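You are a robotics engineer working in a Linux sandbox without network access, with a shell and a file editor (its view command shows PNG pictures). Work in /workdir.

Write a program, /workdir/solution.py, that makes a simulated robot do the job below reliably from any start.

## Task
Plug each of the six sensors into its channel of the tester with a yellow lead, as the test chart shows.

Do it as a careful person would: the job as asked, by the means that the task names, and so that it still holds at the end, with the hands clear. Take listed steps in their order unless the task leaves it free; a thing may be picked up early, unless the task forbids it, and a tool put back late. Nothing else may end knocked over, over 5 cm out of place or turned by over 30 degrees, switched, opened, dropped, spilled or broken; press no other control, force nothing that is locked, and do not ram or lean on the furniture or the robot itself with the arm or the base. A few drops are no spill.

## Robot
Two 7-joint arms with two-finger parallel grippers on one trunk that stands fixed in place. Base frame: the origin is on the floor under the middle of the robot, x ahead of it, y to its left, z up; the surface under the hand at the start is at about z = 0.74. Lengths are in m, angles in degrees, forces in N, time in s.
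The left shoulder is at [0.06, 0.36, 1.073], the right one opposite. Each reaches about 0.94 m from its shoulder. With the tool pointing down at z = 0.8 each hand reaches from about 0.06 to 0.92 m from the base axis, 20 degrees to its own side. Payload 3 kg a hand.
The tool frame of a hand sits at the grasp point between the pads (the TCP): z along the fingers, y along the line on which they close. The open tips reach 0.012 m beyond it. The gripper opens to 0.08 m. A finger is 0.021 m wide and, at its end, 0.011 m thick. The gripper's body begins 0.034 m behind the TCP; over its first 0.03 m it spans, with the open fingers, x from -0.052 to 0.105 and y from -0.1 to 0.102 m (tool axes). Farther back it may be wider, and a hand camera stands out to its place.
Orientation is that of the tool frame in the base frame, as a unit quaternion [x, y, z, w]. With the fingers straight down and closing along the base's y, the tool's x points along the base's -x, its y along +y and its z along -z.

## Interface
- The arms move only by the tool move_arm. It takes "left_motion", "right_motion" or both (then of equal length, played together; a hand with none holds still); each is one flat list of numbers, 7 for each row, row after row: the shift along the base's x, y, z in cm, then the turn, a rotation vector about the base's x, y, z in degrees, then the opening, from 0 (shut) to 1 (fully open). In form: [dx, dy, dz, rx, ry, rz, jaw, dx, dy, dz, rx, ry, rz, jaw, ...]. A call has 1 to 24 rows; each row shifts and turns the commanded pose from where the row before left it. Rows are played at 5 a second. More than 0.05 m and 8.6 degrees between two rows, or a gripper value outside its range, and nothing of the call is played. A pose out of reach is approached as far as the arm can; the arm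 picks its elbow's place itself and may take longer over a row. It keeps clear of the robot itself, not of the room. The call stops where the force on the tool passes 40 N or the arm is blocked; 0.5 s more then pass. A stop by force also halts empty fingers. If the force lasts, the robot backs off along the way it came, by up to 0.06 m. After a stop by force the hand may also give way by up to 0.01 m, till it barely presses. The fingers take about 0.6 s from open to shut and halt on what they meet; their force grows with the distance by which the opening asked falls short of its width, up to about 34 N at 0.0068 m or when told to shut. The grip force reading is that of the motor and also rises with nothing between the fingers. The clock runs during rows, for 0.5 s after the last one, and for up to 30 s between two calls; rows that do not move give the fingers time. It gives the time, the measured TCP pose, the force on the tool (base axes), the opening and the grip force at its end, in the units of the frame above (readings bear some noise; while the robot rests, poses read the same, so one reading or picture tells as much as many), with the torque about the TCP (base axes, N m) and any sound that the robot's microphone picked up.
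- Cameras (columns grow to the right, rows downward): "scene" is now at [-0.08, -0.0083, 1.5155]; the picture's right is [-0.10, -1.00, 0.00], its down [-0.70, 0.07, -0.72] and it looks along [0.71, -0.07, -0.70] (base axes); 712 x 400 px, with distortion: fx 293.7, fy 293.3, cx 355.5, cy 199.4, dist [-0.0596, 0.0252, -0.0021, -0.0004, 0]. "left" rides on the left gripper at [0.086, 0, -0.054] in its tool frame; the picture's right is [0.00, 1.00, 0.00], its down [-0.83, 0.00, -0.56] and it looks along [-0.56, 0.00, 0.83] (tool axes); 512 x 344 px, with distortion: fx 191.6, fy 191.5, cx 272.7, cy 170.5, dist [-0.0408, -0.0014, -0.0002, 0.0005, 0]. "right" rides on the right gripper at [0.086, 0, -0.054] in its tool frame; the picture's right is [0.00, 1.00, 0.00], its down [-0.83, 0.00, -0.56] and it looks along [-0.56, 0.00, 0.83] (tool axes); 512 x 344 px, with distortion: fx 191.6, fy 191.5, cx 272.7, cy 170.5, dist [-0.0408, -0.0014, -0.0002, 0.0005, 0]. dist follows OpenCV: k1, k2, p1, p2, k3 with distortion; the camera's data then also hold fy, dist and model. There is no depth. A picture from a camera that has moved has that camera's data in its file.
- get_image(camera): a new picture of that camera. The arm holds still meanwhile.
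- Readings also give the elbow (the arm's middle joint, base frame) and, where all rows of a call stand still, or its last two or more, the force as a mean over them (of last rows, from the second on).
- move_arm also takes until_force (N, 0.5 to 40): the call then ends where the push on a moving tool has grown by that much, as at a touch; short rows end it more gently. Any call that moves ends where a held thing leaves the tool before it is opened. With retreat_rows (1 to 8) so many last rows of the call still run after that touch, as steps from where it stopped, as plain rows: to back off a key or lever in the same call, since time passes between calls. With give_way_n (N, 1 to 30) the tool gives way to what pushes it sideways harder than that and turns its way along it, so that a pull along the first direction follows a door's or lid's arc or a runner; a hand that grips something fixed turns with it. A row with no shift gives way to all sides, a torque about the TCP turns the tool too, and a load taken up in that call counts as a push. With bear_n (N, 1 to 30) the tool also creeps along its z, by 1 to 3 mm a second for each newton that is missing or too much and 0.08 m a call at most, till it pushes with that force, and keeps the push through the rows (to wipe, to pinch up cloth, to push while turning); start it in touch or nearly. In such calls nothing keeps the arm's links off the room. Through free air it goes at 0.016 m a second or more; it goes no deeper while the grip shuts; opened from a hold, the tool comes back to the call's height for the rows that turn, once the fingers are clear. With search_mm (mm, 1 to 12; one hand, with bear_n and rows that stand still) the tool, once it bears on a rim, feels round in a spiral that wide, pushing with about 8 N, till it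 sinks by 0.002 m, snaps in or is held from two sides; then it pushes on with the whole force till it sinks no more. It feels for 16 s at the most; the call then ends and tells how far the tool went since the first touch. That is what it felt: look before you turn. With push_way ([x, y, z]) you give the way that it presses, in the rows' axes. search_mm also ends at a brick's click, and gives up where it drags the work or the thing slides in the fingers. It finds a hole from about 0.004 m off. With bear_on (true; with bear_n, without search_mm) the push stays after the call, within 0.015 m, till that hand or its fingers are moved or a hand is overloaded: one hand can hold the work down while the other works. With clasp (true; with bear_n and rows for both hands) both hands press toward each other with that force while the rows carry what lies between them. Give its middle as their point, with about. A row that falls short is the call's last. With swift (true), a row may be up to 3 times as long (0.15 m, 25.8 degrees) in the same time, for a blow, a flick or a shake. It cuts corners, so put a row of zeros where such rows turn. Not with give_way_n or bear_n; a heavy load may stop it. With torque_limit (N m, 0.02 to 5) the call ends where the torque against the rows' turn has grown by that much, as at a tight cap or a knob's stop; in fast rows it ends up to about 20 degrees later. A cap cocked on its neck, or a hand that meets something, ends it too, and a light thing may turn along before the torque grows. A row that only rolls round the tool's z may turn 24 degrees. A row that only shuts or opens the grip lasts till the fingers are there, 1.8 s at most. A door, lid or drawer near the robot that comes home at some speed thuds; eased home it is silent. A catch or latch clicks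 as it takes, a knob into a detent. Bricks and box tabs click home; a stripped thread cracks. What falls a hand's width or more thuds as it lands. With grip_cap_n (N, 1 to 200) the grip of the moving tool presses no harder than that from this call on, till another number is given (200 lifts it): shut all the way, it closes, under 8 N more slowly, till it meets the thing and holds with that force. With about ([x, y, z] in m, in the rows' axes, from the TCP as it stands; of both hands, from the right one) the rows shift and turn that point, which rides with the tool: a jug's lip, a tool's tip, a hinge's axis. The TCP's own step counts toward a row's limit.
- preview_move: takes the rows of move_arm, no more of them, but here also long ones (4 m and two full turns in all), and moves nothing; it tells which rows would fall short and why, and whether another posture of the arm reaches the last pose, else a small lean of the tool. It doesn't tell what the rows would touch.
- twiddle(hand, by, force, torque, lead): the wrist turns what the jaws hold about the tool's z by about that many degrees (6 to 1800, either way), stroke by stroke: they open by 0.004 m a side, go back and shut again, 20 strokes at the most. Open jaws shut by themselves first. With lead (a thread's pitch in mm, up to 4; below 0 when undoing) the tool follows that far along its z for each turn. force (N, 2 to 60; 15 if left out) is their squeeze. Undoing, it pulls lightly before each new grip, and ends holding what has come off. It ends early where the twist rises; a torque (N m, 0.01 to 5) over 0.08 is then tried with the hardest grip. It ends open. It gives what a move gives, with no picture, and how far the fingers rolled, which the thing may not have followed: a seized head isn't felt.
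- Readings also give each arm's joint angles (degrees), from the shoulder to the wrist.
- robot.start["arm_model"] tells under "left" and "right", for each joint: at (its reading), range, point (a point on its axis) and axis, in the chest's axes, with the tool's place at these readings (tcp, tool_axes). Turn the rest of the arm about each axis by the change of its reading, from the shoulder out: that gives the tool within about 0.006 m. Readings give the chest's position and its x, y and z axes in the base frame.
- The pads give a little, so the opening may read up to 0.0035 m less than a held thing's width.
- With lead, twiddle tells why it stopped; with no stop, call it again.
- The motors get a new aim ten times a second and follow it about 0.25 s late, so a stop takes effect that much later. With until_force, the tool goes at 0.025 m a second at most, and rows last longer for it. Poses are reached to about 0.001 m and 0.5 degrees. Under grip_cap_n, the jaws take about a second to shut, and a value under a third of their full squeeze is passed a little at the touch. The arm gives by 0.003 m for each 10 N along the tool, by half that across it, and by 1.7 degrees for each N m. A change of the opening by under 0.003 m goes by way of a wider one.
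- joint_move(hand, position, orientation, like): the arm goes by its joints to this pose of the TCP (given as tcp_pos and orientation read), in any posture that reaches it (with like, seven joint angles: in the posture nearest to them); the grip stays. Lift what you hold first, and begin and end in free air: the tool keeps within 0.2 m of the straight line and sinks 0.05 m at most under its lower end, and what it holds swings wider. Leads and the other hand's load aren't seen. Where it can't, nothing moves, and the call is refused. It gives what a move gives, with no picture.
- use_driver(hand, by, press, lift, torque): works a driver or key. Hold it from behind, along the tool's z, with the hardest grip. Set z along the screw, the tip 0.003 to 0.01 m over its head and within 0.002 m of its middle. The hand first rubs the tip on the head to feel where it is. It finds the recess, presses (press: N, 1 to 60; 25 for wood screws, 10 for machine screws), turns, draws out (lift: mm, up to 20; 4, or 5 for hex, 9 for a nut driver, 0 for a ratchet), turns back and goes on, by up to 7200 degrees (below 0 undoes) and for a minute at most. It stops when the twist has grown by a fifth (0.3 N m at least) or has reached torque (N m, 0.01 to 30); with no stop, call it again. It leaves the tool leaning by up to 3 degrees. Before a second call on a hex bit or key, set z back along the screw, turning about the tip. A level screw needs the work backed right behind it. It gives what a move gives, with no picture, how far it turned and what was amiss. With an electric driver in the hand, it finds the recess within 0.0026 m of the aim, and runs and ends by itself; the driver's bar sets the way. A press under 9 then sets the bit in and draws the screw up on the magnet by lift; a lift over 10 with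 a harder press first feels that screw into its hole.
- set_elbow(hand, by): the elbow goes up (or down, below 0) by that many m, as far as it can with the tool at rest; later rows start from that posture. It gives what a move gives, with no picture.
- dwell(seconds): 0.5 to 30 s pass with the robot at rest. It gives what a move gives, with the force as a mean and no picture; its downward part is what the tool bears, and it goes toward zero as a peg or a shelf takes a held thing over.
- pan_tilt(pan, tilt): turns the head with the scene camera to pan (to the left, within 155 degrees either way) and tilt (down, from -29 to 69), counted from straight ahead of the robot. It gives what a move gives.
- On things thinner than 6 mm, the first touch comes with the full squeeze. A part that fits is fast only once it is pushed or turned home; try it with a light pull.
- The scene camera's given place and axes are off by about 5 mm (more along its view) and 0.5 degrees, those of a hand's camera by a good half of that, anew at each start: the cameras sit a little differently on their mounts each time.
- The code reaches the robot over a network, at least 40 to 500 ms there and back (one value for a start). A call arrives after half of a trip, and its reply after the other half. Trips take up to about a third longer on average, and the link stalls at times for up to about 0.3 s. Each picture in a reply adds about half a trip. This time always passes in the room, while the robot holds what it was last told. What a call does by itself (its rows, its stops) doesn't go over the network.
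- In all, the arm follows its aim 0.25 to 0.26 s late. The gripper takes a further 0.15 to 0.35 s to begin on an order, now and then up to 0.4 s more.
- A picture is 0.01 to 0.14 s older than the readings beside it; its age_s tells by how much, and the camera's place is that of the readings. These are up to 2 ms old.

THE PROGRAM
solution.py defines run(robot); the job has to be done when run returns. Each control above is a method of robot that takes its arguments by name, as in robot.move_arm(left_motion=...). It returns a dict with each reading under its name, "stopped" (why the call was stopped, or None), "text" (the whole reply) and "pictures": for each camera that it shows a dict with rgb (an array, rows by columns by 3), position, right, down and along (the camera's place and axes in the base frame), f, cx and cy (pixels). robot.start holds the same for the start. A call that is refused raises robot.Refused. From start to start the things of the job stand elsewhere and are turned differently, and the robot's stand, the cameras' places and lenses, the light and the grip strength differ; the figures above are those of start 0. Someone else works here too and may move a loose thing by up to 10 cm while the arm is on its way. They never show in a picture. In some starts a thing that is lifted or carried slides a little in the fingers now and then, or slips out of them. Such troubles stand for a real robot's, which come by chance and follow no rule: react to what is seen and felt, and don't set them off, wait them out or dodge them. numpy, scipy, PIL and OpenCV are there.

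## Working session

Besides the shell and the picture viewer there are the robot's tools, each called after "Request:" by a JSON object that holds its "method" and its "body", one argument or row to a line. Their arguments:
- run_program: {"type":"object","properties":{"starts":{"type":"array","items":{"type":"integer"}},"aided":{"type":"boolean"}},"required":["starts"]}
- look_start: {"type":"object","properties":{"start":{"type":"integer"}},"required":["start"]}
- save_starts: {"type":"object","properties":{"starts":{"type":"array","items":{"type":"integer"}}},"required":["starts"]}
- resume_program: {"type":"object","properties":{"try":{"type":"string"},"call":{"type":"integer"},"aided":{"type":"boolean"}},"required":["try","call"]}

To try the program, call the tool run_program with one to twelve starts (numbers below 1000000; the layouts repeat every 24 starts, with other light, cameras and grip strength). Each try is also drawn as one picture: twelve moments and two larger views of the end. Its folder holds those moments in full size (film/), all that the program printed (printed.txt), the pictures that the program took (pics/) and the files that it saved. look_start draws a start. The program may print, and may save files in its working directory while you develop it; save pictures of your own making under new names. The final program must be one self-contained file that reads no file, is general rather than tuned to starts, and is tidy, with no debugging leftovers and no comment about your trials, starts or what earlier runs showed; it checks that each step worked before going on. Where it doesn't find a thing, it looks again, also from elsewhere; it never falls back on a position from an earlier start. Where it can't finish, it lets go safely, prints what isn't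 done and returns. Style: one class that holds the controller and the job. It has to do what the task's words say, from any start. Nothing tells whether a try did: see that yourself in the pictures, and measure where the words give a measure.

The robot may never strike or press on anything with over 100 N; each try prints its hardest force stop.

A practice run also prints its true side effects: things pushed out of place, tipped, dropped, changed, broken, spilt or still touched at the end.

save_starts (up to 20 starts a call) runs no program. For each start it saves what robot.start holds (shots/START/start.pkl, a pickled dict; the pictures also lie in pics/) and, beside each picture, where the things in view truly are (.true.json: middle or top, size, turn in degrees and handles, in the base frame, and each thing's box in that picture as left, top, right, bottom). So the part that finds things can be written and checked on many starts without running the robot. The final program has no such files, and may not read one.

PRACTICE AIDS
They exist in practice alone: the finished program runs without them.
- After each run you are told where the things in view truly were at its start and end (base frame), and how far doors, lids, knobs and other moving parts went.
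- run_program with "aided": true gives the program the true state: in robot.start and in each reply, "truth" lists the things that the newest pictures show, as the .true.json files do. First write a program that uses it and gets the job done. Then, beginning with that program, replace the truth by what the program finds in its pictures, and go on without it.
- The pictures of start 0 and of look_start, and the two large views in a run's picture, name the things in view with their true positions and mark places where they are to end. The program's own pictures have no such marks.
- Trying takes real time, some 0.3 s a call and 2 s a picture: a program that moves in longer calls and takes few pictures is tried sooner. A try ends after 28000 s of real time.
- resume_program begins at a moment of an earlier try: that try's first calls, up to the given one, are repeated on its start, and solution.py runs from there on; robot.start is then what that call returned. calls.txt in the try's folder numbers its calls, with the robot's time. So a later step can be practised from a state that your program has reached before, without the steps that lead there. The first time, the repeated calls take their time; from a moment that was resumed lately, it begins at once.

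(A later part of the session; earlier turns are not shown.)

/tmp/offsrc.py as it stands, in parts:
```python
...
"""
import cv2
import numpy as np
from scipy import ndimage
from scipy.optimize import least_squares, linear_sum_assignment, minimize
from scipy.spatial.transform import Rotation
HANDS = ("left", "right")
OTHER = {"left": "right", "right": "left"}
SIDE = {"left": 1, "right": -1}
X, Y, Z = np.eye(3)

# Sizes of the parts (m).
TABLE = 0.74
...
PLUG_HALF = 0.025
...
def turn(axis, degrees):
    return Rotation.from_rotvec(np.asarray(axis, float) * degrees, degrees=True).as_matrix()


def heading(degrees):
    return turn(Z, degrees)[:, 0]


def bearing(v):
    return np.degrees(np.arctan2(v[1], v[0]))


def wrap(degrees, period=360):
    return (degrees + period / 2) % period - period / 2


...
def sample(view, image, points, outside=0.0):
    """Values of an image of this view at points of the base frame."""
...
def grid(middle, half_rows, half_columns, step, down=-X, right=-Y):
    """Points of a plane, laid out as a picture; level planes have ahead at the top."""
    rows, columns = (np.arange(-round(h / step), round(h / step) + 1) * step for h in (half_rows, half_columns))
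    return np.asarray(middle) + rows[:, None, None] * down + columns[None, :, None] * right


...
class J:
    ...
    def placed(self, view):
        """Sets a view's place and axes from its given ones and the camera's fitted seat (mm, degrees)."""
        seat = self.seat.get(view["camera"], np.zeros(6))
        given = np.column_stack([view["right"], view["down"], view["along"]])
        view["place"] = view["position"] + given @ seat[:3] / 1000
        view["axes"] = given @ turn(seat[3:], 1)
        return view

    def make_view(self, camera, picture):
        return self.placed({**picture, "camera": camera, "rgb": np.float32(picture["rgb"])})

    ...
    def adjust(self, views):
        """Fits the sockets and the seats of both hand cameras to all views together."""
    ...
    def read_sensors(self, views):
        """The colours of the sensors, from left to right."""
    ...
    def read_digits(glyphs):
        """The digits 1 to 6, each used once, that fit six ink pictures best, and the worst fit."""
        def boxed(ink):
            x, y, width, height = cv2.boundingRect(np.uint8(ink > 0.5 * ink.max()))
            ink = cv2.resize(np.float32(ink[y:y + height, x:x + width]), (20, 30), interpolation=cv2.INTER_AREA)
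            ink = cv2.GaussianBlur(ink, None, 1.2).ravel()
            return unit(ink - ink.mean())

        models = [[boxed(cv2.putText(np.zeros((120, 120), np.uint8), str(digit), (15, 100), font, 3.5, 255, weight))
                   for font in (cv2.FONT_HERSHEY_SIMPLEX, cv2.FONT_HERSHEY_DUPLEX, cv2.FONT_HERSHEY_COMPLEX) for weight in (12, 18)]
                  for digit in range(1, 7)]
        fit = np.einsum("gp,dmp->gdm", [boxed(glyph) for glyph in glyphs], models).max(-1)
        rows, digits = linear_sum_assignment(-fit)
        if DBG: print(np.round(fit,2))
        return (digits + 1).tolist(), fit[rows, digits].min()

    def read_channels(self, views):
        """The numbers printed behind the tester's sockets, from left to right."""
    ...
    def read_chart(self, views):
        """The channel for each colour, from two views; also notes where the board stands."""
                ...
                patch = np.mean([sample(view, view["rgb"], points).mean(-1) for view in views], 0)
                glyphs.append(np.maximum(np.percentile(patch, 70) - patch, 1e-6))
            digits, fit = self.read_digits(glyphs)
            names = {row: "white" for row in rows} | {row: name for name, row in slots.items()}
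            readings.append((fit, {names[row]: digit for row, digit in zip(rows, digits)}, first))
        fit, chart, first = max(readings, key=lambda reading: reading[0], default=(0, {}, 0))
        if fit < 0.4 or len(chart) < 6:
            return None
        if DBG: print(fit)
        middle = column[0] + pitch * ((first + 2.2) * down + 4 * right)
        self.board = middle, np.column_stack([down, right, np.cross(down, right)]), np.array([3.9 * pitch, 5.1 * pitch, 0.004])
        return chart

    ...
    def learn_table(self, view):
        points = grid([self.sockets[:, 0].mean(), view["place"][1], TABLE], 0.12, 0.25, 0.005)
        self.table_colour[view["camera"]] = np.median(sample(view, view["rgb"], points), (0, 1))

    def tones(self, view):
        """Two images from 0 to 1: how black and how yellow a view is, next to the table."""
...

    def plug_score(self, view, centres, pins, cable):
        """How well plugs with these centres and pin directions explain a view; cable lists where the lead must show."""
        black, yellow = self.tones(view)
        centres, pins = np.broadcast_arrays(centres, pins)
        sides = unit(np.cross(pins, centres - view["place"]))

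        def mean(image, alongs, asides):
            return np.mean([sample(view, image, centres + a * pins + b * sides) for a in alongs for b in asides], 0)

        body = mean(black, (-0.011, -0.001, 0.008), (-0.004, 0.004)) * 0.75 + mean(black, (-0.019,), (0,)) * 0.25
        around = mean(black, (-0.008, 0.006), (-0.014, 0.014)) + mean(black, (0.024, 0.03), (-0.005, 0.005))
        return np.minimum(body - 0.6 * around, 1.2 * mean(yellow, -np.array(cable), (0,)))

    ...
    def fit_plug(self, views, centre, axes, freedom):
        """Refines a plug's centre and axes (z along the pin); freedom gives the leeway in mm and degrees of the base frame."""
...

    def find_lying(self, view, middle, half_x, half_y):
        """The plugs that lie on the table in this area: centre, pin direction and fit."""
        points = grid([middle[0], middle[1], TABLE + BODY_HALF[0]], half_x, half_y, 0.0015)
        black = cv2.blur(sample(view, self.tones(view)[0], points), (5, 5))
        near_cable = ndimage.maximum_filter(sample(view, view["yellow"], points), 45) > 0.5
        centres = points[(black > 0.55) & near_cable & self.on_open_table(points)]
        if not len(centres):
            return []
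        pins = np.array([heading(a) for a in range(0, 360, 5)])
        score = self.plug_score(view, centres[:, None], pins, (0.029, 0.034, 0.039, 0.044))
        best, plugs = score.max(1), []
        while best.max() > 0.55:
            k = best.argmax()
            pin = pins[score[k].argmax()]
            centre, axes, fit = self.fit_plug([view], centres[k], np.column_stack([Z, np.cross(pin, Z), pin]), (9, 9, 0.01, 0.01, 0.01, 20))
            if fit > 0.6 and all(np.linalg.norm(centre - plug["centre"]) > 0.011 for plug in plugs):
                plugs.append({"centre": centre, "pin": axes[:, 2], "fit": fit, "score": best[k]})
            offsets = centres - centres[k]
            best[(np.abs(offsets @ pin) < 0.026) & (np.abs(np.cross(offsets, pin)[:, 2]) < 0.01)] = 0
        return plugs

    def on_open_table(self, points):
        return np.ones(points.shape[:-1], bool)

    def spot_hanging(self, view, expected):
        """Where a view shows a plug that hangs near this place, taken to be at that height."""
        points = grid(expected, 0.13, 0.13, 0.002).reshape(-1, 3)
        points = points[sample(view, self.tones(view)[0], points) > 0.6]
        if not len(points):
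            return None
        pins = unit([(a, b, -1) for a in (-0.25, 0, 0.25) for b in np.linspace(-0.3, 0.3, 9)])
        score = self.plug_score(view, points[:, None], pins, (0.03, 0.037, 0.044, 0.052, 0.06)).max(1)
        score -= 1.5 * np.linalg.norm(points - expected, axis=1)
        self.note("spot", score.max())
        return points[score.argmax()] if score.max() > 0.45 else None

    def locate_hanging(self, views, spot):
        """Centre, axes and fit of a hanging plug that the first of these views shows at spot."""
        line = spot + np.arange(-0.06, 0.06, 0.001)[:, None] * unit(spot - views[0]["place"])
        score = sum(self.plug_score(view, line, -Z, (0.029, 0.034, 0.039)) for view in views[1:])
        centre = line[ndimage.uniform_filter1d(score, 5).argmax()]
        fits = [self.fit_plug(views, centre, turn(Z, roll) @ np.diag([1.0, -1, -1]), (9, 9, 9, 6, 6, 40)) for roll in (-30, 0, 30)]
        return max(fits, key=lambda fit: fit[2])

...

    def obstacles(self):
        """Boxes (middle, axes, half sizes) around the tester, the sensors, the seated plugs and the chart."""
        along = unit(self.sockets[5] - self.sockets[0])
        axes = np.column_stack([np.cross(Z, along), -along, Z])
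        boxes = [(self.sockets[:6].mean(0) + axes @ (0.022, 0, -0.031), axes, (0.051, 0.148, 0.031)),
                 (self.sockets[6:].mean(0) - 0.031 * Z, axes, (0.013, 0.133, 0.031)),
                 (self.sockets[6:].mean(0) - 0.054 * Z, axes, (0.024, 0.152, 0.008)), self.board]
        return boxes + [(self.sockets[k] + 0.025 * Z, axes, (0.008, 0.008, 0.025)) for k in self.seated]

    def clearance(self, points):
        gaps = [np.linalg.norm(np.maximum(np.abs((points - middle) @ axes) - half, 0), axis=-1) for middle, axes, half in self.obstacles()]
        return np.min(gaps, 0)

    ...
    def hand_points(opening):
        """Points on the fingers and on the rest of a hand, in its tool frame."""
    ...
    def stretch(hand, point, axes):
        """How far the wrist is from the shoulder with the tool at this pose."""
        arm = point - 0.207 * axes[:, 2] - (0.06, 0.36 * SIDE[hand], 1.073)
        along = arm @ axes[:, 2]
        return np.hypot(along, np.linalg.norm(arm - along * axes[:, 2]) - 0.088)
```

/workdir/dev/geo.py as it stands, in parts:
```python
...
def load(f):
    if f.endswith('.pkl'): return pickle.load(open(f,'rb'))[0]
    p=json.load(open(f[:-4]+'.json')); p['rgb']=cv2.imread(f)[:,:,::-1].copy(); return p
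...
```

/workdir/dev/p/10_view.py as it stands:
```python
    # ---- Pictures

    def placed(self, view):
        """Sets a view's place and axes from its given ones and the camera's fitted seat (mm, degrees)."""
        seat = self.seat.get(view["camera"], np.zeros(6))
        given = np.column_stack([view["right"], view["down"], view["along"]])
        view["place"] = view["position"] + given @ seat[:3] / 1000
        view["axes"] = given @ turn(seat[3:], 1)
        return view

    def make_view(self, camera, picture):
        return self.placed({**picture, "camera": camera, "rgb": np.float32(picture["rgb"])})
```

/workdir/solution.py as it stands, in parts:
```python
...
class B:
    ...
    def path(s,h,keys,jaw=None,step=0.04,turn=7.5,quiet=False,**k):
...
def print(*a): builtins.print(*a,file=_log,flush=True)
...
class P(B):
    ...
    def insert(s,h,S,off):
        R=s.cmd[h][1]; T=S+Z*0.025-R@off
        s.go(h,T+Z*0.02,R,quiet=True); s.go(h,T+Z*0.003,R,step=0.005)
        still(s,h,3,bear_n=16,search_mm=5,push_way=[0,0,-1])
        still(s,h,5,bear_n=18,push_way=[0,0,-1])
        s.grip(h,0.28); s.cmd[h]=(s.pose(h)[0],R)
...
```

```bash
cd /workdir/dev; python3 - <<'E'
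s=open('p/00_head.py').read()
s=s.replace("X, Y, Z = np.eye(3)\n","X, Y, Z = np.eye(3)\nFLIP = np.diag([1.0, -1, -1])\n")
open('p/00_head.py','w').write(s)
s=open('p/30_chart.py').read()
s=s.replace("        if DBG: print(np.round(fit,2))\n","").replace("        if DBG: print(fit)\n","")
open('p/30_chart.py','w').write(s)
s=open('p/40_plugs.py').read()
s=s.replace('''        points = grid([self.sockets[:, 0].mean(), view["place"][1], TABLE], 0.12, 0.25, 0.005)
''','''        points = grid(self.beside(view["camera"], 0, 0.28, TABLE), 0.1, 0.1, 0.005)
''')
s=s.replace("& self.on_open_table(points)]","& (self.clearance(points) > 0.004)]")
i=s.index("    def on_open_table"); k=s.index("    def spot_hanging"); s=s[:i]+s[k:]
s=s.replace("turn(Z, roll) @ np.diag([1.0, -1, -1]), (9, 9, 9, 6, 6, 40)) for roll in (-30, 0, 30)]","turn(Z, roll) @ FLIP, HANGING) for roll in (-20, 20)]")
s=s.replace('''        self.note("spot", score.max())\n''','''        self.note("spot", score.max(), points[score.argmax()])\n''')
s=s.replace('"fit": fit, "score": best[k]}','"score": best[k]}')
s=s.replace("(9, 9, 0.01, 0.01, 0.01, 20))","LYING)")
open('p/40_plugs.py','w').write(s)
s=open('p/00_head.py').read()
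s=s.replace('HUES =','''# Leeway of a plug's fitted pose along and about the base's axes (mm, degrees).
LYING = (9, 9, 0.01, 0.01, 0.01, 20)
HANGING = (9, 9, 9, 1, 1, 40)

# Tilts of a hand that holds a plug upright: at the tester and at the sensors.
SIDE_TILT = 59
FRONT_TILT = 66

HUES =''')
open('p/00_head.py','w').write(s)
s=open('p/50_room.py').read()
s=s.replace('''    def obstacles(self):''','''    def beside(self, hand, ahead, outward, height):
        """A point given from the middle between tester and sensors, outward to this hand's side."""
        middle = self.sockets.mean(0)
        return np.array([middle[0] + ahead, middle[1] + SIDE[hand] * outward, height])

    def obstacles(self):''')
s=s.replace('''    def clearance(self, points):
        gaps = [np.linalg.norm(np.maximum(np.abs((points - middle) @ axes) - half, 0), axis=-1) for middle, axes, half in self.obstacles()]
''','''    def clearance(self, points, boxes=None):
        gaps = [np.linalg.norm(np.maximum(np.abs((points - middle) @ axes) - half, 0), axis=-1)
                for middle, axes, half in boxes or self.obstacles()]
''')
open('p/50_room.py','w').write(s)
E
cat > p/05_control.py <<'E'
class Wiring:
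    """The controller and the job.

    A pose is x, y, z, yaw, tilt and roll. At yaw 0 the hand's camera is ahead of the fingers, and yaw turns it toward
    the hand's own side; tilt swings the fingers from straight down toward the camera's side. Sockets 0 to 5 are the
    tester's and 6 to 11 the sensors', each from left to right. A step that fails raises RuntimeError.
    """

    def __init__(self, robot):
        self.robot = robot
        self.now = robot.start
        self.jaw = dict.fromkeys(HANDS, 1.0)
        self.grip = dict.fromkeys(HANDS)
        self.seat = {hand: np.zeros(6) for hand in HANDS}
        self.table_colour = {}
        self.sockets = self.board = self.upper = None
        self.seated = {}
        self.route = []
        self.missed = []
        self.heard = []

    # ---- Arms

    def pose(self, hand):
        axes = Rotation.from_quat(self.now[hand + "_orientation"]).as_matrix()
        yaw, roll, tilt = Rotation.from_matrix(axes @ FLIP).as_euler("ZXY", degrees=True)
        return np.r_[self.now[hand + "_tcp_pos"], wrap(SIDE[hand] * yaw - 118) + 118, -tilt, roll]

    @staticmethod
    def tool_axes(hand, pose):
        return Rotation.from_euler("ZXY", (SIDE[hand] * pose[3], pose[5], -pose[4]), degrees=True).as_matrix() @ FLIP

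    def width(self, hand):
        return self.now[hand + "_gripper_width"]

    def take_reply(self, reply):
        """Keeps the readings and sounds of a reply and checks that the held plugs are still there."""
        self.now = {**self.now, **reply}
        self.note_reply(reply)
        for line in reply["text"].splitlines():
            if line.startswith("heard:"):
                self.heard += line[6:].replace(",", " ").split()
        stopped = reply.get("stopped") or ""
        lost = [hand for hand in HANDS if self.grip[hand]
                and (self.width(hand) < 0.0008 or "left the tool" in stopped and f"{hand} hand" in stopped)]
        for hand in HANDS:
            if hand in lost:
                self.grip[hand] = None
            elif self.grip[hand] and self.width(hand) < 0.0095:
                self.grip[hand]["true"] = False
        if lost:
            raise RuntimeError(f"a plug slipped out of the {lost[0]} hand")

    def play(self, rows, **options):
        motions = {hand + "_motion": [float(value) for row in rows[hand] for value in (*row, self.jaw[hand])] for hand in rows}
        self.take_reply(self.robot.move_arm(**motions, **options))

    def rows_along(self, hand, poses):
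        axes = [self.tool_axes(hand, pose) for pose in poses]
        return [np.r_[100 * (poses[k + 1][:3] - poses[k][:3]), Rotation.from_matrix(axes[k + 1] @ axes[k].T).as_rotvec(degrees=True)]
                for k in range(len(poses) - 1)]

    def move(self, goals, step=0.045, least=1, **options):
        """Takes the hands smoothly to their poses in at least so many rows; tells whether they got there."""
        starts = {hand: self.pose(hand) for hand in goals}
        ways = {hand: np.r_[goal, np.zeros(6 - len(goal))] - starts[hand] for hand, goal in goals.items()}
        count = 1.6 * max(max(np.linalg.norm(way[:3]) / step, np.linalg.norm(way[3:]) / 8) for way in ways.values())
        calls = int(count // 24) + 1
        ease = 0.5 - 0.5 * np.cos(np.linspace(0, np.pi, max(int(count / calls) + 1, least) + 1))
        for call in range(calls):
            shares = (call + ease[:, None]) / calls
            self.play({hand: self.rows_along(hand, starts[hand] + shares * ways[hand]) for hand in goals}, **options)
            if self.now["stopped"]:
                return False
        errors = [self.pose(hand) - starts[hand] - ways[hand] for hand in goals]
        self.note("   moved", {h[0]: np.round(self.pose(h), 3).tolist() for h in goals}, [np.round(e[:3] * 1000).tolist() for e in errors])
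        return all(np.linalg.norm(error[:3]) < 0.02 and np.linalg.norm(error[3:]) < 6 for error in errors)

    def go(self, goals, **options):
        if not self.move(goals, **options) and not self.move(goals, **{**options, "step": 0.015}):
            raise RuntimeError("an arm can't get to its place")

    def settle(self, hand, goal):
        """Takes out what is left of the way to a pose."""
        for _ in range(2):
            if np.linalg.norm(self.pose(hand)[:3] - goal[:3]) > 0.001:
                self.move({hand: goal}, step=0.005, least=2)

    def shifted(self, hand, shift):
        return self.pose(hand) + np.r_[shift, 0, 0, 0]

    def hold_still(self, hand, rows, **options):
        self.play({hand: np.zeros((rows, 6))}, **options)

    def set_jaw(self, hand, opening):
        self.grip[hand] = None
        self.jaw[hand] = opening / 0.08
        self.hold_still(hand, 2)

    def shut_on_plug(self, hand, tip, tilt, true=True):
        """Shuts the fingers on a plug whose pin ends at tip and stands upright at that tilt of the hand."""
        self.set_jaw(hand, 0)
        self.hold_still(hand, 1)
        self.note("shut", hand, self.width(hand), self.now[hand + "_finger_force"])
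        if not 0.0105 < self.width(hand) < 0.0148:
            return False
        pose = self.pose(hand)
        self.grip[hand] = {"tip": (tip - pose[:3]) @ self.tool_axes(hand, pose) * (1, 0, 1), "tilt": tilt, "true": true}
        return True

    def can_reach(self, hand, goal):
        rows = self.rows_along(hand, np.linspace(self.pose(hand), goal, 7))
        reply = self.robot.preview_move(**{hand + "_motion": [float(value) for row in rows for value in (*row, self.jaw[hand])]})
        self.note("preview", reply["text"][:200])
        return "fall short" not in reply["text"]

E
cat >> p/10_view.py <<'E'
    def look(self, camera):
        reply = self.robot.get_image(camera=camera)
        self.note_look(camera, reply)
        self.take_reply(reply)
        return self.make_view(camera, reply["pictures"][camera])

    def look_with_both(self, ahead, outward, height, yaw, tilt):
        self.go({hand: np.r_[self.beside(hand, ahead, outward, height), yaw, tilt] for hand in HANDS})
        return [self.look(hand) for hand in HANDS]

E
cat > p/60_job.py <<'E'
    # ---- Steps

    @staticmethod
    def home(hand, yaw=90, tilt=14):
        return np.array([0.55, 0.35 * SIDE[hand], 1.1, yaw, tilt, 0])

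    def park(self, hand):
        """Takes an empty hand back along its fingers, up and to its own side."""
        pose = self.pose(hand)
        if np.linalg.norm(pose[:3] - self.home(hand)[:3]) < 0.03:
            return
        if self.jaw[hand] < 0.25:
            self.set_jaw(hand, 0.023)
        if pose[4] > 45 and pose[2] < 1.0:
            back = -heading(SIDE[hand] * pose[3])
            self.move({hand: self.shifted(hand, 0.06 * back + 0.012 * Z)}, step=0.015)
            self.move({hand: self.shifted(hand, 0.06 * back + max(0.95 - pose[2], 0) * Z)}, step=0.03)
        elif pose[2] < 0.93:
            self.move({hand: self.shifted(hand, (-0.02, 0, 0.95 - pose[2]))}, step=0.03)
        self.go({hand: self.home(hand, *pose[3:5])})

    def survey(self):
        """Finds the sockets, reads the chart, and returns the pairs of sockets to wire."""
        self.go({hand: self.home(hand, 0, 50) for hand in HANDS})
        for x, y, z in ((0.56, 0.15, 1.02), (0.62, 0.2, 1.06), (0.5, 0.13, 1.08), (0.68, 0.13, 1.04)):
            self.go({hand: (x, y * SIDE[hand], z, 0, 50) for hand in HANDS})
            views = [self.look(hand) for hand in HANDS]
            self.sockets = next((found for found in map(self.find_sockets, views) if found is not None), None)
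            if self.sockets is not None:
                break
        else:
            raise RuntimeError("the tester and the sensors weren't found")
        for view in views:
            self.learn_table(view)
        front = self.look_with_both(-0.135, 0.125, 0.9, 0, FRONT_TILT)
        charts = [self.look_with_both(0.045, 0.125, 0.98, 0, 78)]
        self.go({hand: self.home(hand, 0, 50) for hand in HANDS})
        views += front + self.look_with_both(0.005, 0.22, 1.0, 90, 14)
        self.go({hand: self.home(hand, 180, 0) for hand in HANDS})
        self.go({hand: np.r_[self.beside(hand, 0, 0.33, 1.0), 260, 45] for hand in HANDS})
        sides = self.look_with_both(0.005, 0.26, 0.95, 270, SIDE_TILT)
        views += sides
        self.go({hand: self.home(hand, 180, 0) for hand in HANDS})
        for attempt in range(4):
            if self.adjust(views):
                for view in views + charts[-1]:
                    self.placed(view)
                chart, colours = self.read_chart(charts[-1]), self.read_sensors(views[:2] + front)
                numbers, fit = self.read_channels(sides + front)
                self.note("read", chart, colours, numbers, fit)
                if chart and fit > 0.4 and set(colours) == set(chart):
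                    return [(numbers.index(chart[colour]), 6 + k) for k, colour in enumerate(colours)]
            self.go({hand: self.home(hand, 0, 50) for hand in HANDS})
            front = self.look_with_both(-0.12, 0.125 + 0.02 * attempt, 0.93 + 0.02 * attempt, 0, 55)
            charts.append(self.look_with_both(0.03 - 0.03 * attempt, 0.125 + 0.02 * attempt, 1.0, 0, 72))
            views += front
        raise RuntimeError("the chart and the sensors couldn't be read")

    def plug_pose(self, hand, socket, grip, above):
        """The pose that holds the pin's end so far above a socket."""
        pose = np.r_[0, 0, 0, 270 if socket < 6 else 0, grip["tilt"], 0].astype(float)
        pose[:3] = self.sockets[socket] + above * Z - self.tool_axes(hand, pose) @ grip["tip"]
        return pose

    def plan_picks(self, hand, view, plugs, channel):
        """Ways to take these lying plugs, best first.

        The camera leans over the cable, so that the plug can be stood upright later. The nearest lead goes first,
        by its farther plug: held so, its slack falls between the sensors and the tester.
        """
        fingers, body = self.hand_points(0.03)
        filled = np.maximum(*self.tones(view))
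        tilts = []
        for tilt in (SIDE_TILT, 68, 78, 88):
            grip = {"tilt": tilt, "tip": (0.033 * X - 0.0105 * Z) @ self.tool_axes(hand, (0, 0, 0, 180, tilt - 90, 0))}
            pose = self.plug_pose(hand, channel, grip, -0.009)
            if not tilts or self.clearance(pose[:3] + body @ self.tool_axes(hand, pose).T).min() > 0.004:
                tilts.append(tilt)
        plans = []
        for plug in plugs:
            centre, pin = plug["centre"], plug["pin"]
            aside = np.cross(pin, Z) * np.sign(np.cross(pin, Z)[0])
            others = [other for other in plugs if other is not plug]
            lying = [(o["centre"], np.column_stack([Z, np.cross(o["pin"], Z), o["pin"]]), (0.0065, 0.0065, 0.02)) for o in others]
            mates = [(np.linalg.norm(o["centre"] - centre - s * 0.047 * aside), s) for o in others for s in (-1, 1)]
            mates = [s for gap, s in mates if gap < 0.015]
            landing = grid(centre - 0.008 * pin, 0.012, 0.005, 0.002, pin, aside) + np.array([-1, 1])[:, None, None, None] * 0.018 * aside
            cost = (20 * centre[0] + (0 if -1 in mates else 1.6) + 12 * sample(view, filled, landing).mean() + 6 * max(0.85 - plug["score"], 0)
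                    + 3 * sum(np.linalg.norm(centre - place) < 0.015 for place in self.missed))
            ways = []
            for tilt, skew, roll in itertools.product((*tilts, 110), (0, -10, 10, -20, 20), (0, -8, 8, -18, 18, -30, 30)):
                true = tilt in tilts and abs(roll) < 10
                yaw = wrap(SIDE[hand] * bearing(-pin) + skew - 118) + 118
                pose = np.r_[centre - 0.008 * pin + (0.0105 + 0.00016 * abs(roll)) * Z, yaw, tilt - 90, roll]
                ways.append((cost + 0.04 * abs(skew) + 0.02 * (tilt - SIDE_TILT) + 0.1 * abs(roll) + 8 * (not true), pose, true))
            for price, pose, true in sorted(ways, key=lambda way: way[0]):
                axes = self.tool_axes(hand, pose)
                if -46 < pose[3] < 282 and self.stretch(hand, pose[:3], axes) < 0.712:
                    tips, rest = pose[:3] + fingers @ axes.T, pose[:3] + body @ axes.T
                    if self.clearance(tips).min() > 0.004 and self.clearance(rest, self.obstacles() + lying).min() > 0.005 and rest[:, 2].min() > TABLE + 0.005:
                        plans.append((price, plug, pose, true))
                        break
        return sorted(plans, key=lambda plan: plan[0])

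    def pick(self, hand, channel):
        """Takes a lead off the table on this hand's side by one plug; tells whether there was one to take."""
        self.park(OTHER[hand])
        self.go({hand: self.home(hand)}) if self.pose(hand)[3] < 45 or self.pose(hand)[3] > 200 else None
        self.jaw[hand] = 1.0
        for ahead, outward, height, tilt in ((0.005, 0.22, 1.0, 14), (0.06, 0.3, 1.03, 10), (-0.06, 0.1, 1.04, 14)):
            self.go({hand: np.r_[self.beside(hand, ahead, outward, height), 90, tilt]})
            view = self.look(hand)
            plugs = self.find_lying(view, self.beside(hand, 0.03, 0.27, TABLE), 0.27, 0.32)
            plans = self.plan_picks(hand, view, plugs, channel)
            self.note("plans", [(round(c, 1), p["centre"][:2], round(p["score"], 2), q[3:].round(), t) for c, p, q, t in plans], len(plugs))
            for _, plug, pose, true in plans:
                if self.can_reach(hand, pose):
                    self.take_lying(hand, plug, pose, true)
                    return True
        return False

    def take_lying(self, hand, plug, pose, true):
        centre, pin = plug["centre"], plug["pin"]
        back = -self.tool_axes(hand, pose)[:, 2] * (1, 1, 0)
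        self.missed.append(centre)
        self.jaw[hand] = 0.03 / 0.08
        self.go({hand: pose + np.r_[0.03 * back + 0.13 * Z - 0.015 * X, 0, 0, 0]})
        self.go({hand: pose + np.r_[0.04 * Z, 0, 0, 0]}, step=0.025)
        seen = [p for p in self.find_lying(self.look(hand), centre, 0.012, 0.012, (0.029, 0.033)) if p["pin"] @ pin > 0.96]
        self.note("relook", [(p["centre"] - centre, p["score"]) for p in seen])
        if not seen:
            self.missed.pop() if len(self.missed) % 2 else None
            raise RuntimeError("the plug isn't where it was")
        shift = seen[0]["centre"] - centre
        if np.linalg.norm(shift) > 0.005:
            centre, pose = centre + shift, pose + np.r_[shift, 0, 0, 0]
        self.go({hand: pose + np.r_[0.012 * Z, 0, 0, 0]}, step=0.012)
        self.move({hand: pose}, step=0.005, until_force=6)
        self.note("down", (self.pose(hand) - pose).round(4), self.now[hand + "_force"])
        if self.pose(hand)[2] > pose[2] + 0.004:
            raise RuntimeError("something is in the way of the fingers")
        if not self.shut_on_plug(hand, centre - PLUG_HALF * heading(SIDE[hand] * pose[3]), pose[4] + 90, true):
            self.set_jaw(hand, 0.03)
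            raise RuntimeError("the fingers didn't get the plug")
        self.missed.clear()
        lifted = np.r_[pose[:3] + (min(0.8 - pose[0], 0), 0.05 * SIDE[hand], 0.2), pose[3], pose[4] + 11]
        self.go({hand: self.shifted(hand, 0.03 * Z)}, step=0.015)
        self.go({hand: lifted}, step=0.03)

    def hang_pose(self, hand, outward=0.18, yaw=90):
        return np.r_[0.66, outward * SIDE[hand], 1.31, yaw, self.grip[hand]["tilt"] - SIDE_TILT]

    def hang(self, hand):
        """Lifts the held lead till its other plug hangs free on this hand's side, and brings up the other hand."""
        other, side = OTHER[hand], SIDE[hand]
        self.route, self.upper = [], hand
        if np.linalg.norm(self.pose(hand)[:3] - self.hang_pose(hand)[:3]) > 0.03:
            self.park(other)
            pose = self.pose(hand)
            if abs(pose[3] - 90) > 60:
                self.go({hand: np.r_[min(pose[0], 0.68), pose[1], 1.24, pose[3:5]]}, step=0.02)
                self.go({hand: np.r_[0.63, 0.29 * side, 1.28, pose[3:5]]}, step=0.03)
            self.go({hand: self.hang_pose(hand, 0.29)}, step=0.035, least=18)
            self.go({other: self.home(other, 0, FRONT_TILT)})
        self.jaw[other] = 0.6
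        self.go({hand: self.hang_pose(hand), other: (0.53, 0.2 * side, 0.98, 0, FRONT_TILT)}, least=18)

    def watch_hanging(self, hand, expected):
        """Waits till the hanging plug is still; returns a view of it and where that shows it."""
        for _ in range(14):
            self.take_reply(self.robot.dwell(seconds=2.5))
            views = [self.look(hand) for _ in range(3)]
            spots = [self.spot_hanging(view, expected) for view in views]
            if all(spot is None for spot in spots):
                return None
            if all(spot is not None for spot in spots) and np.ptp(spots, axis=0).max() < 0.005:
                return views[-1], spots[-1]
        return None

    def catch(self, hand, tilt):
        """Takes the plug that hangs from the other hand, coming from the front."""
        holder = OTHER[hand]
        side = SIDE[holder]
        expected = self.pose(holder)[:3] + 0.07 * heading(side * self.pose(holder)[3]) - 0.37 * Z
        for place in ((0.53, 0.2, 0.98), (0.5, 0.25, 1.0), (0.5, 0.14, 0.96)):
            if np.linalg.norm(self.pose(hand)[:3] - np.multiply(place, (1, side, 1))) > 0.01:
                self.go({hand: (place[0], place[1] * side, place[2], 0, FRONT_TILT)})
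            seen = self.watch_hanging(hand, expected)
            if seen:
                break
        else:
            raise RuntimeError("the hanging plug wasn't found")
        view, spot = seen
        self.go({hand: np.r_[spot + (-0.075, -0.09 * side, 0.005), 0, FRONT_TILT]})
        views = [view, self.look(hand)]
        centre, axes, fit = self.locate_hanging(views, spot)
        self.note("hanging", centre, wrap(bearing(axes[:, 0]), 90), fit)
        if fit < 0.6:
            raise RuntimeError("the hanging plug can't be placed")
        yaw = np.clip(wrap(bearing(axes[:, 0]), 90), -30, 30)
        approach = heading(yaw)
        self.go({hand: np.r_[centre + 0.003 * Z - 0.055 * approach, yaw * SIDE[hand], tilt]})
        centre, axes, fit = self.fit_plug(views + [self.look(hand)], centre, axes, HANGING)
        self.note("hanging", centre, wrap(bearing(axes[:, 0]), 90), fit, axes[:, 2])
        if fit > 0.68:
            pose = np.r_[centre + 0.003 * Z - 0.005 * approach, yaw * SIDE[hand], tilt, 0]
            self.go({hand: pose}, step=0.015)
            if self.shut_on_plug(hand, centre - PLUG_HALF * Z, tilt):
                self.note_held(hand)
                return
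        self.let_go(hand)
        raise RuntimeError("the hanging plug wasn't caught")

    def let_go(self, hand):
        self.set_jaw(hand, 0.048)
        self.go({hand: self.shifted(hand, -0.08 * heading(SIDE[hand] * self.pose(hand)[3]))}, step=0.025)

    def swap(self):
        """With a plug in each hand, lowers the upper hand and raises the lower one to its own side."""
        first, second = self.upper, OTHER[self.upper]
        side = SIDE[first]
        tilt, other_tilt = self.grip[first]["tilt"], self.grip[second]["tilt"]
        for a, b in (((0.64, 0.26 * side, 1.22, 45, 30), (0.6, 0.08 * side, 1.0, 0, other_tilt)),
                     ((0.6, 0.16 * side, 1.14, 0, min(tilt, 75)), (0.6, -0.12 * side, 1.14, 0, other_tilt)),
                     ((0.6, -0.06 * side, 1.0, 0, min(tilt, 75)), (0.64, -0.24 * side, 1.23, 45, 30)),
                     ((0.63, -0.24 * side, 0.96, 0, min(tilt, 75)), self.hang_pose(second))):
            self.go({first: a, second: b}, step=0.03)
        self.upper = second

    def carry(self, channel, sensor):
        """Brings the upper hand's plug over the channel; the lower hand waits on the inner side, so the slack falls there."""
        top, low = self.upper, OTHER[self.upper]
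        side, tilt = SIDE[top], self.grip[top]["tilt"]
        over = self.plug_pose(top, channel, self.grip[top], 0)
        wait = np.r_[self.sockets[sensor][0] - 0.03, self.sockets[channel][1] - 0.04 * side, self.sockets[sensor][2], 0, FRONT_TILT, 0]
        self.route = [{hand: self.pose(hand) for hand in HANDS}]
        for a, b in (((0.66, 0.25 * side, 1.27, 180, tilt - SIDE_TILT), (0.6, 0.22 * side, 0.96, 0, FRONT_TILT)),
                     ((0.66, 0.29 * side, 1.25, 270, tilt), (0.6, 0.22 * side, 0.96, 0, FRONT_TILT)),
                     ((0.74, 0.27 * side, 1.22, 270, tilt), (0.6, 0.22 * side, 1.02, 0, FRONT_TILT)),
                     (over + (-0.01, 0.03 * side, 0.235, 0, 0, 0), wait + (-0.01, 0, 0.2, 0, 0, 0)),
                     (over + (0, 0, 0.04, 0, 0, 0), wait + (0, 0, 0.11, 0, 0, 0))):
            self.route.append({top: a, low: b})
            self.go(self.route[-1], step=0.04)

    def carry_back(self):
        while self.route:
            self.go(self.route[-1], step=0.03)
            self.route.pop()

    def plug_in(self, hand, socket):
        """Seats the held plug: brushes cables off the socket with the pin, feels for the hole and pushes till it snaps."""
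        grip = self.grip[hand]
        pose = self.plug_pose(hand, socket, grip, 0)
        way = heading(SIDE[hand] * pose[3])
        across = np.cross(Z, way)

        def at(along, above, aside=0.0):
            return pose + np.r_[along * way + aside * across + above * Z, 0, 0, 0]

        self.note_held(hand)
        if socket >= 6:
            self.go({hand: at(-0.05, 0.075)}, step=0.03)
            self.go({hand: at(-0.05, 0.005)}, step=0.02)
        for attempt, (miss, sweep) in enumerate(((0, 0), (0, 0), (0.005, 1), (-0.005, -1), (0.009, 0), (-0.009, 0))):
            height = 0.002 if attempt else 0.004
            if socket >= 6 or attempt:
                brush = ((0, 0.016 * sweep), (0, -0.012 * sweep)) if sweep else ((-0.018, 0), (0.012, 0))
                for along, aside in brush:
                    self.move({hand: at(miss + along, height, aside)}, step=0.008, until_force=8)
            else:
                self.go({hand: at(0, 0.012)}, step=0.015)
            self.move({hand: at(miss, height)}, step=0.006)
            self.settle(hand, at(miss, height))
            snaps = self.heard.count("snap")
            self.hold_still(hand, 3, bear_n=16, search_mm=6, push_way=[0, 0, -1])
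            if self.heard.count("snap") == snaps and self.pose(hand)[2] < pose[2] - 0.002:
                self.hold_still(hand, 6, bear_n=24, push_way=[0, 0, -1])
            self.note("insert", hand, socket, attempt, self.heard.count("snap") - snaps, ((self.pose(hand) - pose)[:3] * 1000).round(1))
            if self.heard.count("snap") > snaps and np.linalg.norm((self.pose(hand) - pose)[:2]) < 0.02:
                self.seated[socket] = hand, self.pose(hand), grip
                self.set_jaw(hand, 0.023)
                self.park(hand)
                return
            self.move({hand: np.r_[self.pose(hand)[:2], at(0, 0.02)[2:]]}, step=0.01)
            self.go({hand: at(0 if sweep else -0.018, 0.012)}, step=0.01)
        grip["true"] = False
        self.go({hand: at(0, 0.07)}, step=0.02)
        raise RuntimeError("a plug doesn't go in")

    def unplug(self, socket):
        """Takes hold of a seated plug as it was held before and pulls it out."""
        hand, pose, grip = self.seated[socket]
        back = -heading(SIDE[hand] * pose[3])
        other = OTHER[hand]
        if self.grip[other]:
            self.go({other: self.route[-1][other]}, step=0.02)
        else:
            self.park(other)
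        self.park(hand)
        self.jaw[hand] = 0.026 / 0.08
        self.go({hand: self.home(hand, *pose[3:5])})
        self.go({hand: pose + np.r_[0.12 * back + 0.13 * Z, 0, 0, 0]})
        self.go({hand: pose + np.r_[0.05 * back + 0.012 * Z, 0, 0, 0]}, step=0.025)
        self.move({hand: pose}, step=0.008, until_force=10)
        self.settle(hand, pose)
        if not self.shut_on_plug(hand, self.sockets[socket] - 0.009 * Z, grip["tilt"]):
            raise RuntimeError("a seated plug can't be gripped")
        pops = self.heard.count("pop")
        for _ in range(3):
            if self.move({hand: pose + (0, 0, 0.03, 0, 0, 0)}, step=0.004):
                break
        else:
            self.set_jaw(hand, 0.023)
            raise RuntimeError("a seated plug doesn't come out")
        del self.seated[socket]
        if self.heard.count("pop") > pops:
            self.heard.remove("pop")

    # ---- Job

    def advance(self, channel, sensor):
        """Does the next step of one connection, from whatever state the lead is in."""
        top = "left" if channel < 3 else "right"
        low = OTHER[top]
        holders = [hand for hand in HANDS if self.grip[hand]]
        plugged = [socket for socket in (channel, sensor) if socket in self.seated]
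        self.note("== advance", channel, sensor, holders, plugged, self.upper, self.grip)
        if plugged == [channel] and holders == [low] and self.grip[low]["true"]:
            self.plug_in(low, sensor)
        elif plugged:
            self.unplug(plugged[0])
        elif not holders:
            self.park(top) if self.pose(top)[2] < 0.93 or self.pose(top)[1] * SIDE[top] < 0.1 else None
            if not self.pick(top, channel) and not self.pick(low, channel):
                raise RuntimeError("no lead lies within reach")
        elif len(holders) == 1:
            self.hang(holders[0])
            self.catch(OTHER[holders[0]], FRONT_TILT if holders[0] == top else SIDE_TILT)
        elif self.route:
            self.carry_back()
        elif not self.grip[OTHER[self.upper]]["true"]:
            self.let_go(OTHER[self.upper])
        elif self.upper != top or not self.grip[top]["true"]:
            self.swap()
        else:
            self.carry(channel, sensor)
            self.plug_in(top, channel)

    def connect(self, channel, sensor):
        setbacks = 0
        while not (channel in self.seated and sensor in self.seated):
            try:
                self.advance(channel, sensor)
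            except RuntimeError as trouble:
                self.note("!! setback", trouble)
                setbacks += 1
                if setbacks > 8:
                    raise
        self.route = []

    def run(self):
        pairs = sorted(self.survey(), key=lambda pair: (abs(pair[0] - 2.5), -pair[0]))
        for channel, sensor in pairs:
            self.connect(channel, sensor)
        self.go({hand: self.home(hand, 0, 50) for hand in HANDS})
        self.look_with_both(-0.155, 0.17, 1.02, 0, 50)
        self.go({hand: self.home(hand, 0, 50) for hand in HANDS})


def run(robot):
    Wiring(robot).run()
E
cat > p/08_debug.py <<'E'
    def note(self, *a):
        if not hasattr(self, "logf"):
            self.logf = open("log.txt", "w"); self.npic = 0; self.ncall = 0
            np.set_printoptions(precision=4, suppress=True, linewidth=200, legacy="1.25")
        print("%6.1f" % self.now["time"], *a, file=self.logf, flush=True)
        if str(a[0]).startswith("!!"): print("%.0f" % self.now["time"], *a)

    def note_reply(self, reply):
        extra = [l for l in reply["text"].split("\n") if not l.startswith(("left_", "right_", "time", "chest", "head", "left joints", "right joints", "stops so far"))]
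        if extra and not reply.get("pictures"): self.note("  >>", " | ".join(extra)[:330])

    def note_look(self, camera, reply):
        import pickle
        self.note("  pic", getattr(self, "npic", 0), camera, [(t["centre"], t["yaw"], t["tilt"]) for t in reply.get("truth") or [] if t["name"] == "test plug" and t["centre"][2] > 0.85])
        pickle.dump((reply["pictures"][camera], {k: v for k, v in self.now.items() if k not in ("pictures", "truth")}, reply.get("truth"), dict(self.seat), dict(self.table_colour), self.sockets), open("p%03d.pkl" % self.npic, "wb"))
        self.npic += 1
        self.truth = reply.get("truth")

    def note_held(self, hand):
        if not self.robot.start.get("truth"): return
        self.look(hand)
        pose = self.pose(hand); R = self.tool_axes(hand, pose); g = self.grip[hand]
        up = np.array([np.sin(np.radians(g["tilt"])), 0, -np.cos(np.radians(g["tilt"]))])
        mine = pose[:3] + R @ (g["tip"] + 0.025 * up)
        t = min([t for t in self.truth if t["name"] == "test plug"], key=lambda t: np.linalg.norm(t["centre"] - mine), default=None)
        if t: self.note("HELD", hand, "true-mine", ((t["centre"] - mine) * 1000).round(1), "tilt", t["tilt"], "yaw", t["yaw"])

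E
cat > build.py <<'E'
import sys,re,glob
final='final' in sys.argv
parts=sorted(glob.glob('/workdir/dev/p/*.py'))
src=''.join(open(p).read() for p in parts if not(final and 'debug' in p))
if final: src=re.sub(r'(?m)^\s*self\.note\w*\(.*\n','',src)
compile(src,'solution.py','exec')
open('/workdir/solution.py','w').write(src); print(len(src.split('\n')),'lines')
E
python3 - <<'E'
s=open('p/00_head.py').read()
s=s.replace('import cv2\n','import itertools\n\nimport cv2\n').replace(', linear_sum_assignment, minimize',', linear_sum_assignment')
open('p/00_head.py','w').write(s)
s=open('p/40_plugs.py').read()
s=s.replace("def find_lying(self, view, middle, half_x, half_y):","def find_lying(self, view, middle, half_x, half_y, cable=(0.029, 0.034, 0.039, 0.044)):").replace("pins, (0.029, 0.034, 0.039, 0.044))","pins, cable)")
s=s.replace('''        near_cable = ndimage.maximum_filter(sample(view, view["yellow"], points), 45) > 0.5
        centres = points[(black > 0.55) & near_cable &''','''        centres = points[(black > 0.55) & (cv2.blur(black, (25, 25)) < (0.7 if half_x > 0.05 else 2)) &''')
open('p/40_plugs.py','w').write(s)
E
cat > off.py <<'E'
import sys,glob,pickle,cv2,json,numpy as np,time,os,types
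sys.path.insert(0,'/workdir/dev')
from mont import mont
np.set_printoptions(precision=4, suppress=True, linewidth=170, legacy='1.25')
src=''.join(open(p).read() for p in sorted(glob.glob('/workdir/dev/p/*.py')))
open('/tmp/offsrc.py','w').write(src)
exec(compile(src,'/tmp/offsrc.py','exec'),globals())
def new(verbose=False):
    j=Wiring(types.SimpleNamespace(start={'time':0})); j.note=print if verbose else (lambda *a:None); return j
def loadv(j,f,hand=None):
    d=pickle.load(open(f,'rb')); p,l=d[:2]
    if len(d)>3: j.seat,j.table_colour,j.sockets=d[3:6]
    if hand is None: hand=min(('left','right'),key=lambda h:np.linalg.norm(np.array(l[h+'_tcp_pos'])-p['position']))
    v=j.make_view(hand,p); v['truth']=d[2] if len(d)>2 else None; v['last']=l; j.now=l
    return v
RUNS=sorted(glob.glob('/workdir/runs/01[67]_*'))
E
cat > t7.py <<'E'
from off import *
C=pickle.load(open('/tmp/cal.pkl','rb')); L=pickle.load(open('/tmp/lay.pkl','rb'))
for d in RUNS:
    j=new(); j.seat,j.sockets=C[d]; j.board=L[d][0]
    for h in 'lr': j.learn_table(loadv(j,f'{d}/far{h}.pkl'))
    for hand in HANDS:
        v=loadv(j,f'{d}/top{hand[0]}.pkl'); t=time.time()
        P=j.find_lying(v,j.beside(hand,0.03,0.27,TABLE),0.27,0.32); n=len(P); t1=time.time()-t; out=[]
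        for ch in ((2,1,0) if hand=='left' else (3,4,5)):
            pl=j.plan_picks(hand,v,P,ch)
            if not pl: out.append('NONE'); break
            c,p,q,tr=pl[0]; k=sorted([x['centre'][0] for x in L[d][1][hand]]); idx=int(np.argmin(np.abs(np.array(k)-p['centre'][0])))
            out.append('#%d skew %d tilt %d roll %d %s'%(idx,wrap(q[3]-SIDE[hand]*bearing(-p['pin'])).round(),q[4],q[5],'' if tr else 'RAW'))
            side=np.cross(p['pin'],Z); m=min([o for o in P if o is not p],key=lambda o:min(np.linalg.norm(o['centre']-p['centre']-s*0.047*side)+0.01*(s*side[0]>0)*(idx%2) for s in(1,-1)),default=None)
            P=[o for o in P if o is not p and o is not m]
        print(d[-4:],hand[0],n,' | '.join(out),round(t1,1),round(time.time()-t,1))
E
python3 t7.py
```

```text
1008 l 6 #1 skew 0 tilt -31 roll 0  | #3 skew 0 tilt -31 roll 0  | #4 skew 0 tilt -31 roll 0  1.9 2.1
1008 r 6 #1 skew 0 tilt -31 roll 0  | #3 skew 0 tilt -31 roll 0  | #5 skew 0 tilt -31 roll 0  2.0 2.1
1009 l 6 #2 skew 0 tilt -31 roll 0  | #3 skew 0 tilt -31 roll 0  | #5 skew 10 tilt -31 roll 0  2.1 2.2
1009 r 6 #1 skew 0 tilt -31 roll 0  | #3 skew 0 tilt -31 roll 0  | #5 skew 10 tilt -31 roll 0  2.4 2.4
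1010 l 6 #1 skew 0 tilt -31 roll 0  | #3 skew 0 tilt -31 roll 0  | #5 skew 10 tilt -31 roll 0  1.6 1.7
1010 r 6 #1 skew 0 tilt -31 roll 0  | #3 skew 0 tilt -31 roll 0  | #5 skew 0 tilt -31 roll 0  1.8 1.9
1011 l 6 #1 skew 0 tilt -31 roll 0  | #3 skew 0 tilt -31 roll 0  | #4 skew 0 tilt -31 roll 0  1.7 1.8
1011 r 6 #1 skew 0 tilt -31 roll 0  | #2 skew 0 tilt -31 roll 0  | #5 skew 0 tilt -31 roll 0  2.2 2.2
1012 l 6 #1 skew 0 tilt -31 roll 0  | #3 skew 0 tilt -31 roll 0  | #4 skew 0 tilt -31 roll 0  1.9 1.9
1012 r 6 #1 skew 0 tilt -31 roll 0  | #3 skew 0 tilt -31 roll 0  | #4 skew 0 tilt -22 roll 0  1.7 1.7
1013 l 6 #1 skew 0 tilt -31 roll 0  | #3 skew 0 tilt -31 roll 0  | #5 skew 0 tilt -31 roll 0  1.7 1.8
1013 r 6 #1 skew 0 tilt -31 roll 0  | #3 skew 10 tilt -31 roll 0  | #4 skew 0 tilt -31 roll 8  1.7 1.8
1014 l 6 #1 skew 0 tilt -31 roll 0  | #3 skew 0 tilt -31 roll 0  | #4 skew 0 tilt -31 roll 0  1.8 1.8
1014 r 6 #0 skew 0 tilt -31 roll 0  | #3 skew 0 tilt -31 roll 0  | #5 skew 10 tilt -31 roll 0  1.9 2.0
1015 l 6 #3 skew -10 tilt -31 roll 0  | #0 skew 0 tilt -31 roll 0  | #5 skew 0 tilt -31 roll 0  1.4 1.5
1015 r 7 #1 skew 0 tilt -31 roll 0  | #3 skew 0 tilt -31 roll 0  | #4 skew 0 tilt -22 roll 0  2.2 2.5
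1016 l 6 #1 skew 0 tilt -31 roll 0  | #3 skew 0 tilt -31 roll 0  | #4 skew 0 tilt -31 roll 0  2.3 2.3
1016 r 6 #1 skew 0 tilt -31 roll 0  | #3 skew 0 tilt -31 roll 0  | #4 skew 0 tilt -31 roll 0  2.4 2.5
1017 l 6 #1 skew 0 tilt -31 roll 0  | #3 skew 0 tilt -31 roll 0  | #4 skew 10 tilt -31 roll -8  2.3 2.5
1017 r 6 #1 skew 0 tilt -31 roll 0  | #3 skew 0 tilt -31 roll 0  | #5 skew 10 tilt -31 roll 0  1.6 1.6
1018 l 6 #1 skew 0 tilt -31 roll 0  | #3 skew 0 tilt -31 roll 0  | #5 skew 0 tilt -31 roll 0  1.6 1.6
1018 r 6 #1 skew 0 tilt -31 roll 0  | #2 skew 0 tilt -31 roll 0  | #5 skew 0 tilt -31 roll 0  1.6 1.6
1019 l 6 #1 skew 0 tilt -31 roll 0  | #3 skew 0 tilt -31 roll 0  | #4 skew 0 tilt -31 roll 0  1.5 1.6
1019 r 6 #0 skew 0 tilt -31 roll 0  | #3 skew -10 tilt -31 roll 0  | #5 skew 0 tilt -31 roll 0  1.5 1.7
1020 l 6 #1 skew 0 tilt -31 roll 0  | #3 skew 0 tilt -31 roll 0  | #5 skew 0 tilt -31 roll 0  2.0 2.1
1020 r 6 #1 skew 0 tilt -31 roll 0  | #3 skew 0 tilt -31 roll 0  | #5 skew 0 tilt -31 roll 0  2.0 2.0
1021 l 6 #1 skew 0 tilt -31 roll 0  | #3 skew 0 tilt -31 roll 0  | #5 skew 0 tilt -31 roll 0  1.8 1.8
1021 r 6 #1 skew 0 tilt -31 roll 0  | #3 skew 0 tilt -31 roll 0  | #4 skew 10 tilt -22 roll 0  1.6 1.7
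1022 l 6 #1 skew 0 tilt -31 roll 0  | #3 skew 0 tilt -31 roll 0  | #4 skew 0 tilt -31 roll 0  1.8 2.0
1022 r 7 #0 skew 0 tilt -31 roll 0  | #3 skew 0 tilt -31 roll 0  | #5 skew 0 tilt -31 roll 0  1.8 2.0
1023 l 6 #1 skew 0 tilt -31 roll 0  | #3 skew 0 tilt -31 roll 0  | #5 skew 0 tilt -31 roll 0  1.6 1.7
1023 r 6 #1 skew 0 tilt -31 roll 0  | #3 skew 0 tilt -31 roll 0  | #4 skew 0 tilt -12 roll 0  2.1 2.1
1024 l 6 #1 skew 0 tilt -31 roll 0  | #3 skew 0 tilt -31 roll 0  | #4 skew 0 tilt -31 roll -8  2.0 2.2
1024 r 6 #1 skew 0 tilt -31 roll 0  | #3 skew 0 tilt -31 roll 0  | #4 skew 10 tilt -22 roll 0  2.0 2.1
1025 l 6 #1 skew 0 tilt -31 roll 0  | #3 skew 0 tilt -31 roll 0  | #4 skew 0 tilt -31 roll 0  2.2 2.3
1025 r 6 #1 skew 0 tilt -31 roll 0  | #3 skew 0 tilt -31 roll 0  | #5 skew 0 tilt -31 roll 0  1.6 1.6
1026 l 6 #1 skew 0 tilt -31 roll 0  | #3 skew 0 tilt -31 roll 0  | #5 skew 0 tilt -31 roll 0  2.1 2.2
1026 r 7 #1 skew 0 tilt -31 roll 0  | #3 skew 0 tilt -31 roll 0  | #5 skew 0 tilt -31 roll 0  2.4 2.7
1027 l 6 #1 skew 0 tilt -31 roll 0  | #3 skew 0 tilt -31 roll 0  | #4 skew 0 tilt -31 roll 0  2.1 2.3
1027 r 6 #1 skew 0 tilt -31 roll 0  | #3 skew 0 tilt -31 roll 0  | #4 skew 0 tilt -31 roll 0  2.0 2.1
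1028 l 6 #1 skew 0 tilt -31 roll 0  | #3 skew 0 tilt -31 roll 0  | #4 skew 0 tilt -31 roll 0  2.3 2.4
1028 r 6 #1 skew 0 tilt -31 roll 0  | #3 skew 0 tilt -31 roll 0  | #5 skew 0 tilt -31 roll 0  2.2 2.3
1029 l 6 #1 skew 0 tilt -31 roll 0  | #3 skew 0 tilt -31 roll 0  | #4 skew 0 tilt -31 roll 0  2.4 2.6
1029 r 7 #2 skew 0 tilt -31 roll 0  | #4 skew 0 tilt -31 roll 0  | #5 skew 0 tilt -31 roll 0  3.2 3.3
1030 l 6 #1 skew 0 tilt -31 roll 0  | #3 skew 0 tilt -31 roll 0  | #5 skew 0 tilt -31 roll 0  2.5 2.6
1030 r 7 #1 skew 0 tilt -31 roll 0  | #2 skew 0 tilt -31 roll 0  | #4 skew 0 tilt -31 roll 0  2.7 3.0
1031 l 6 #0 skew 0 tilt -31 roll 0  | #3 skew 0 tilt -31 roll 0  | #4 skew 0 tilt -31 roll 0  2.5 2.6
1031 r 6 #1 skew 0 tilt -31 roll 0  | #3 skew 0 tilt -31 roll 0  | #5 skew 10 tilt -31 roll 0  2.6 2.7
```

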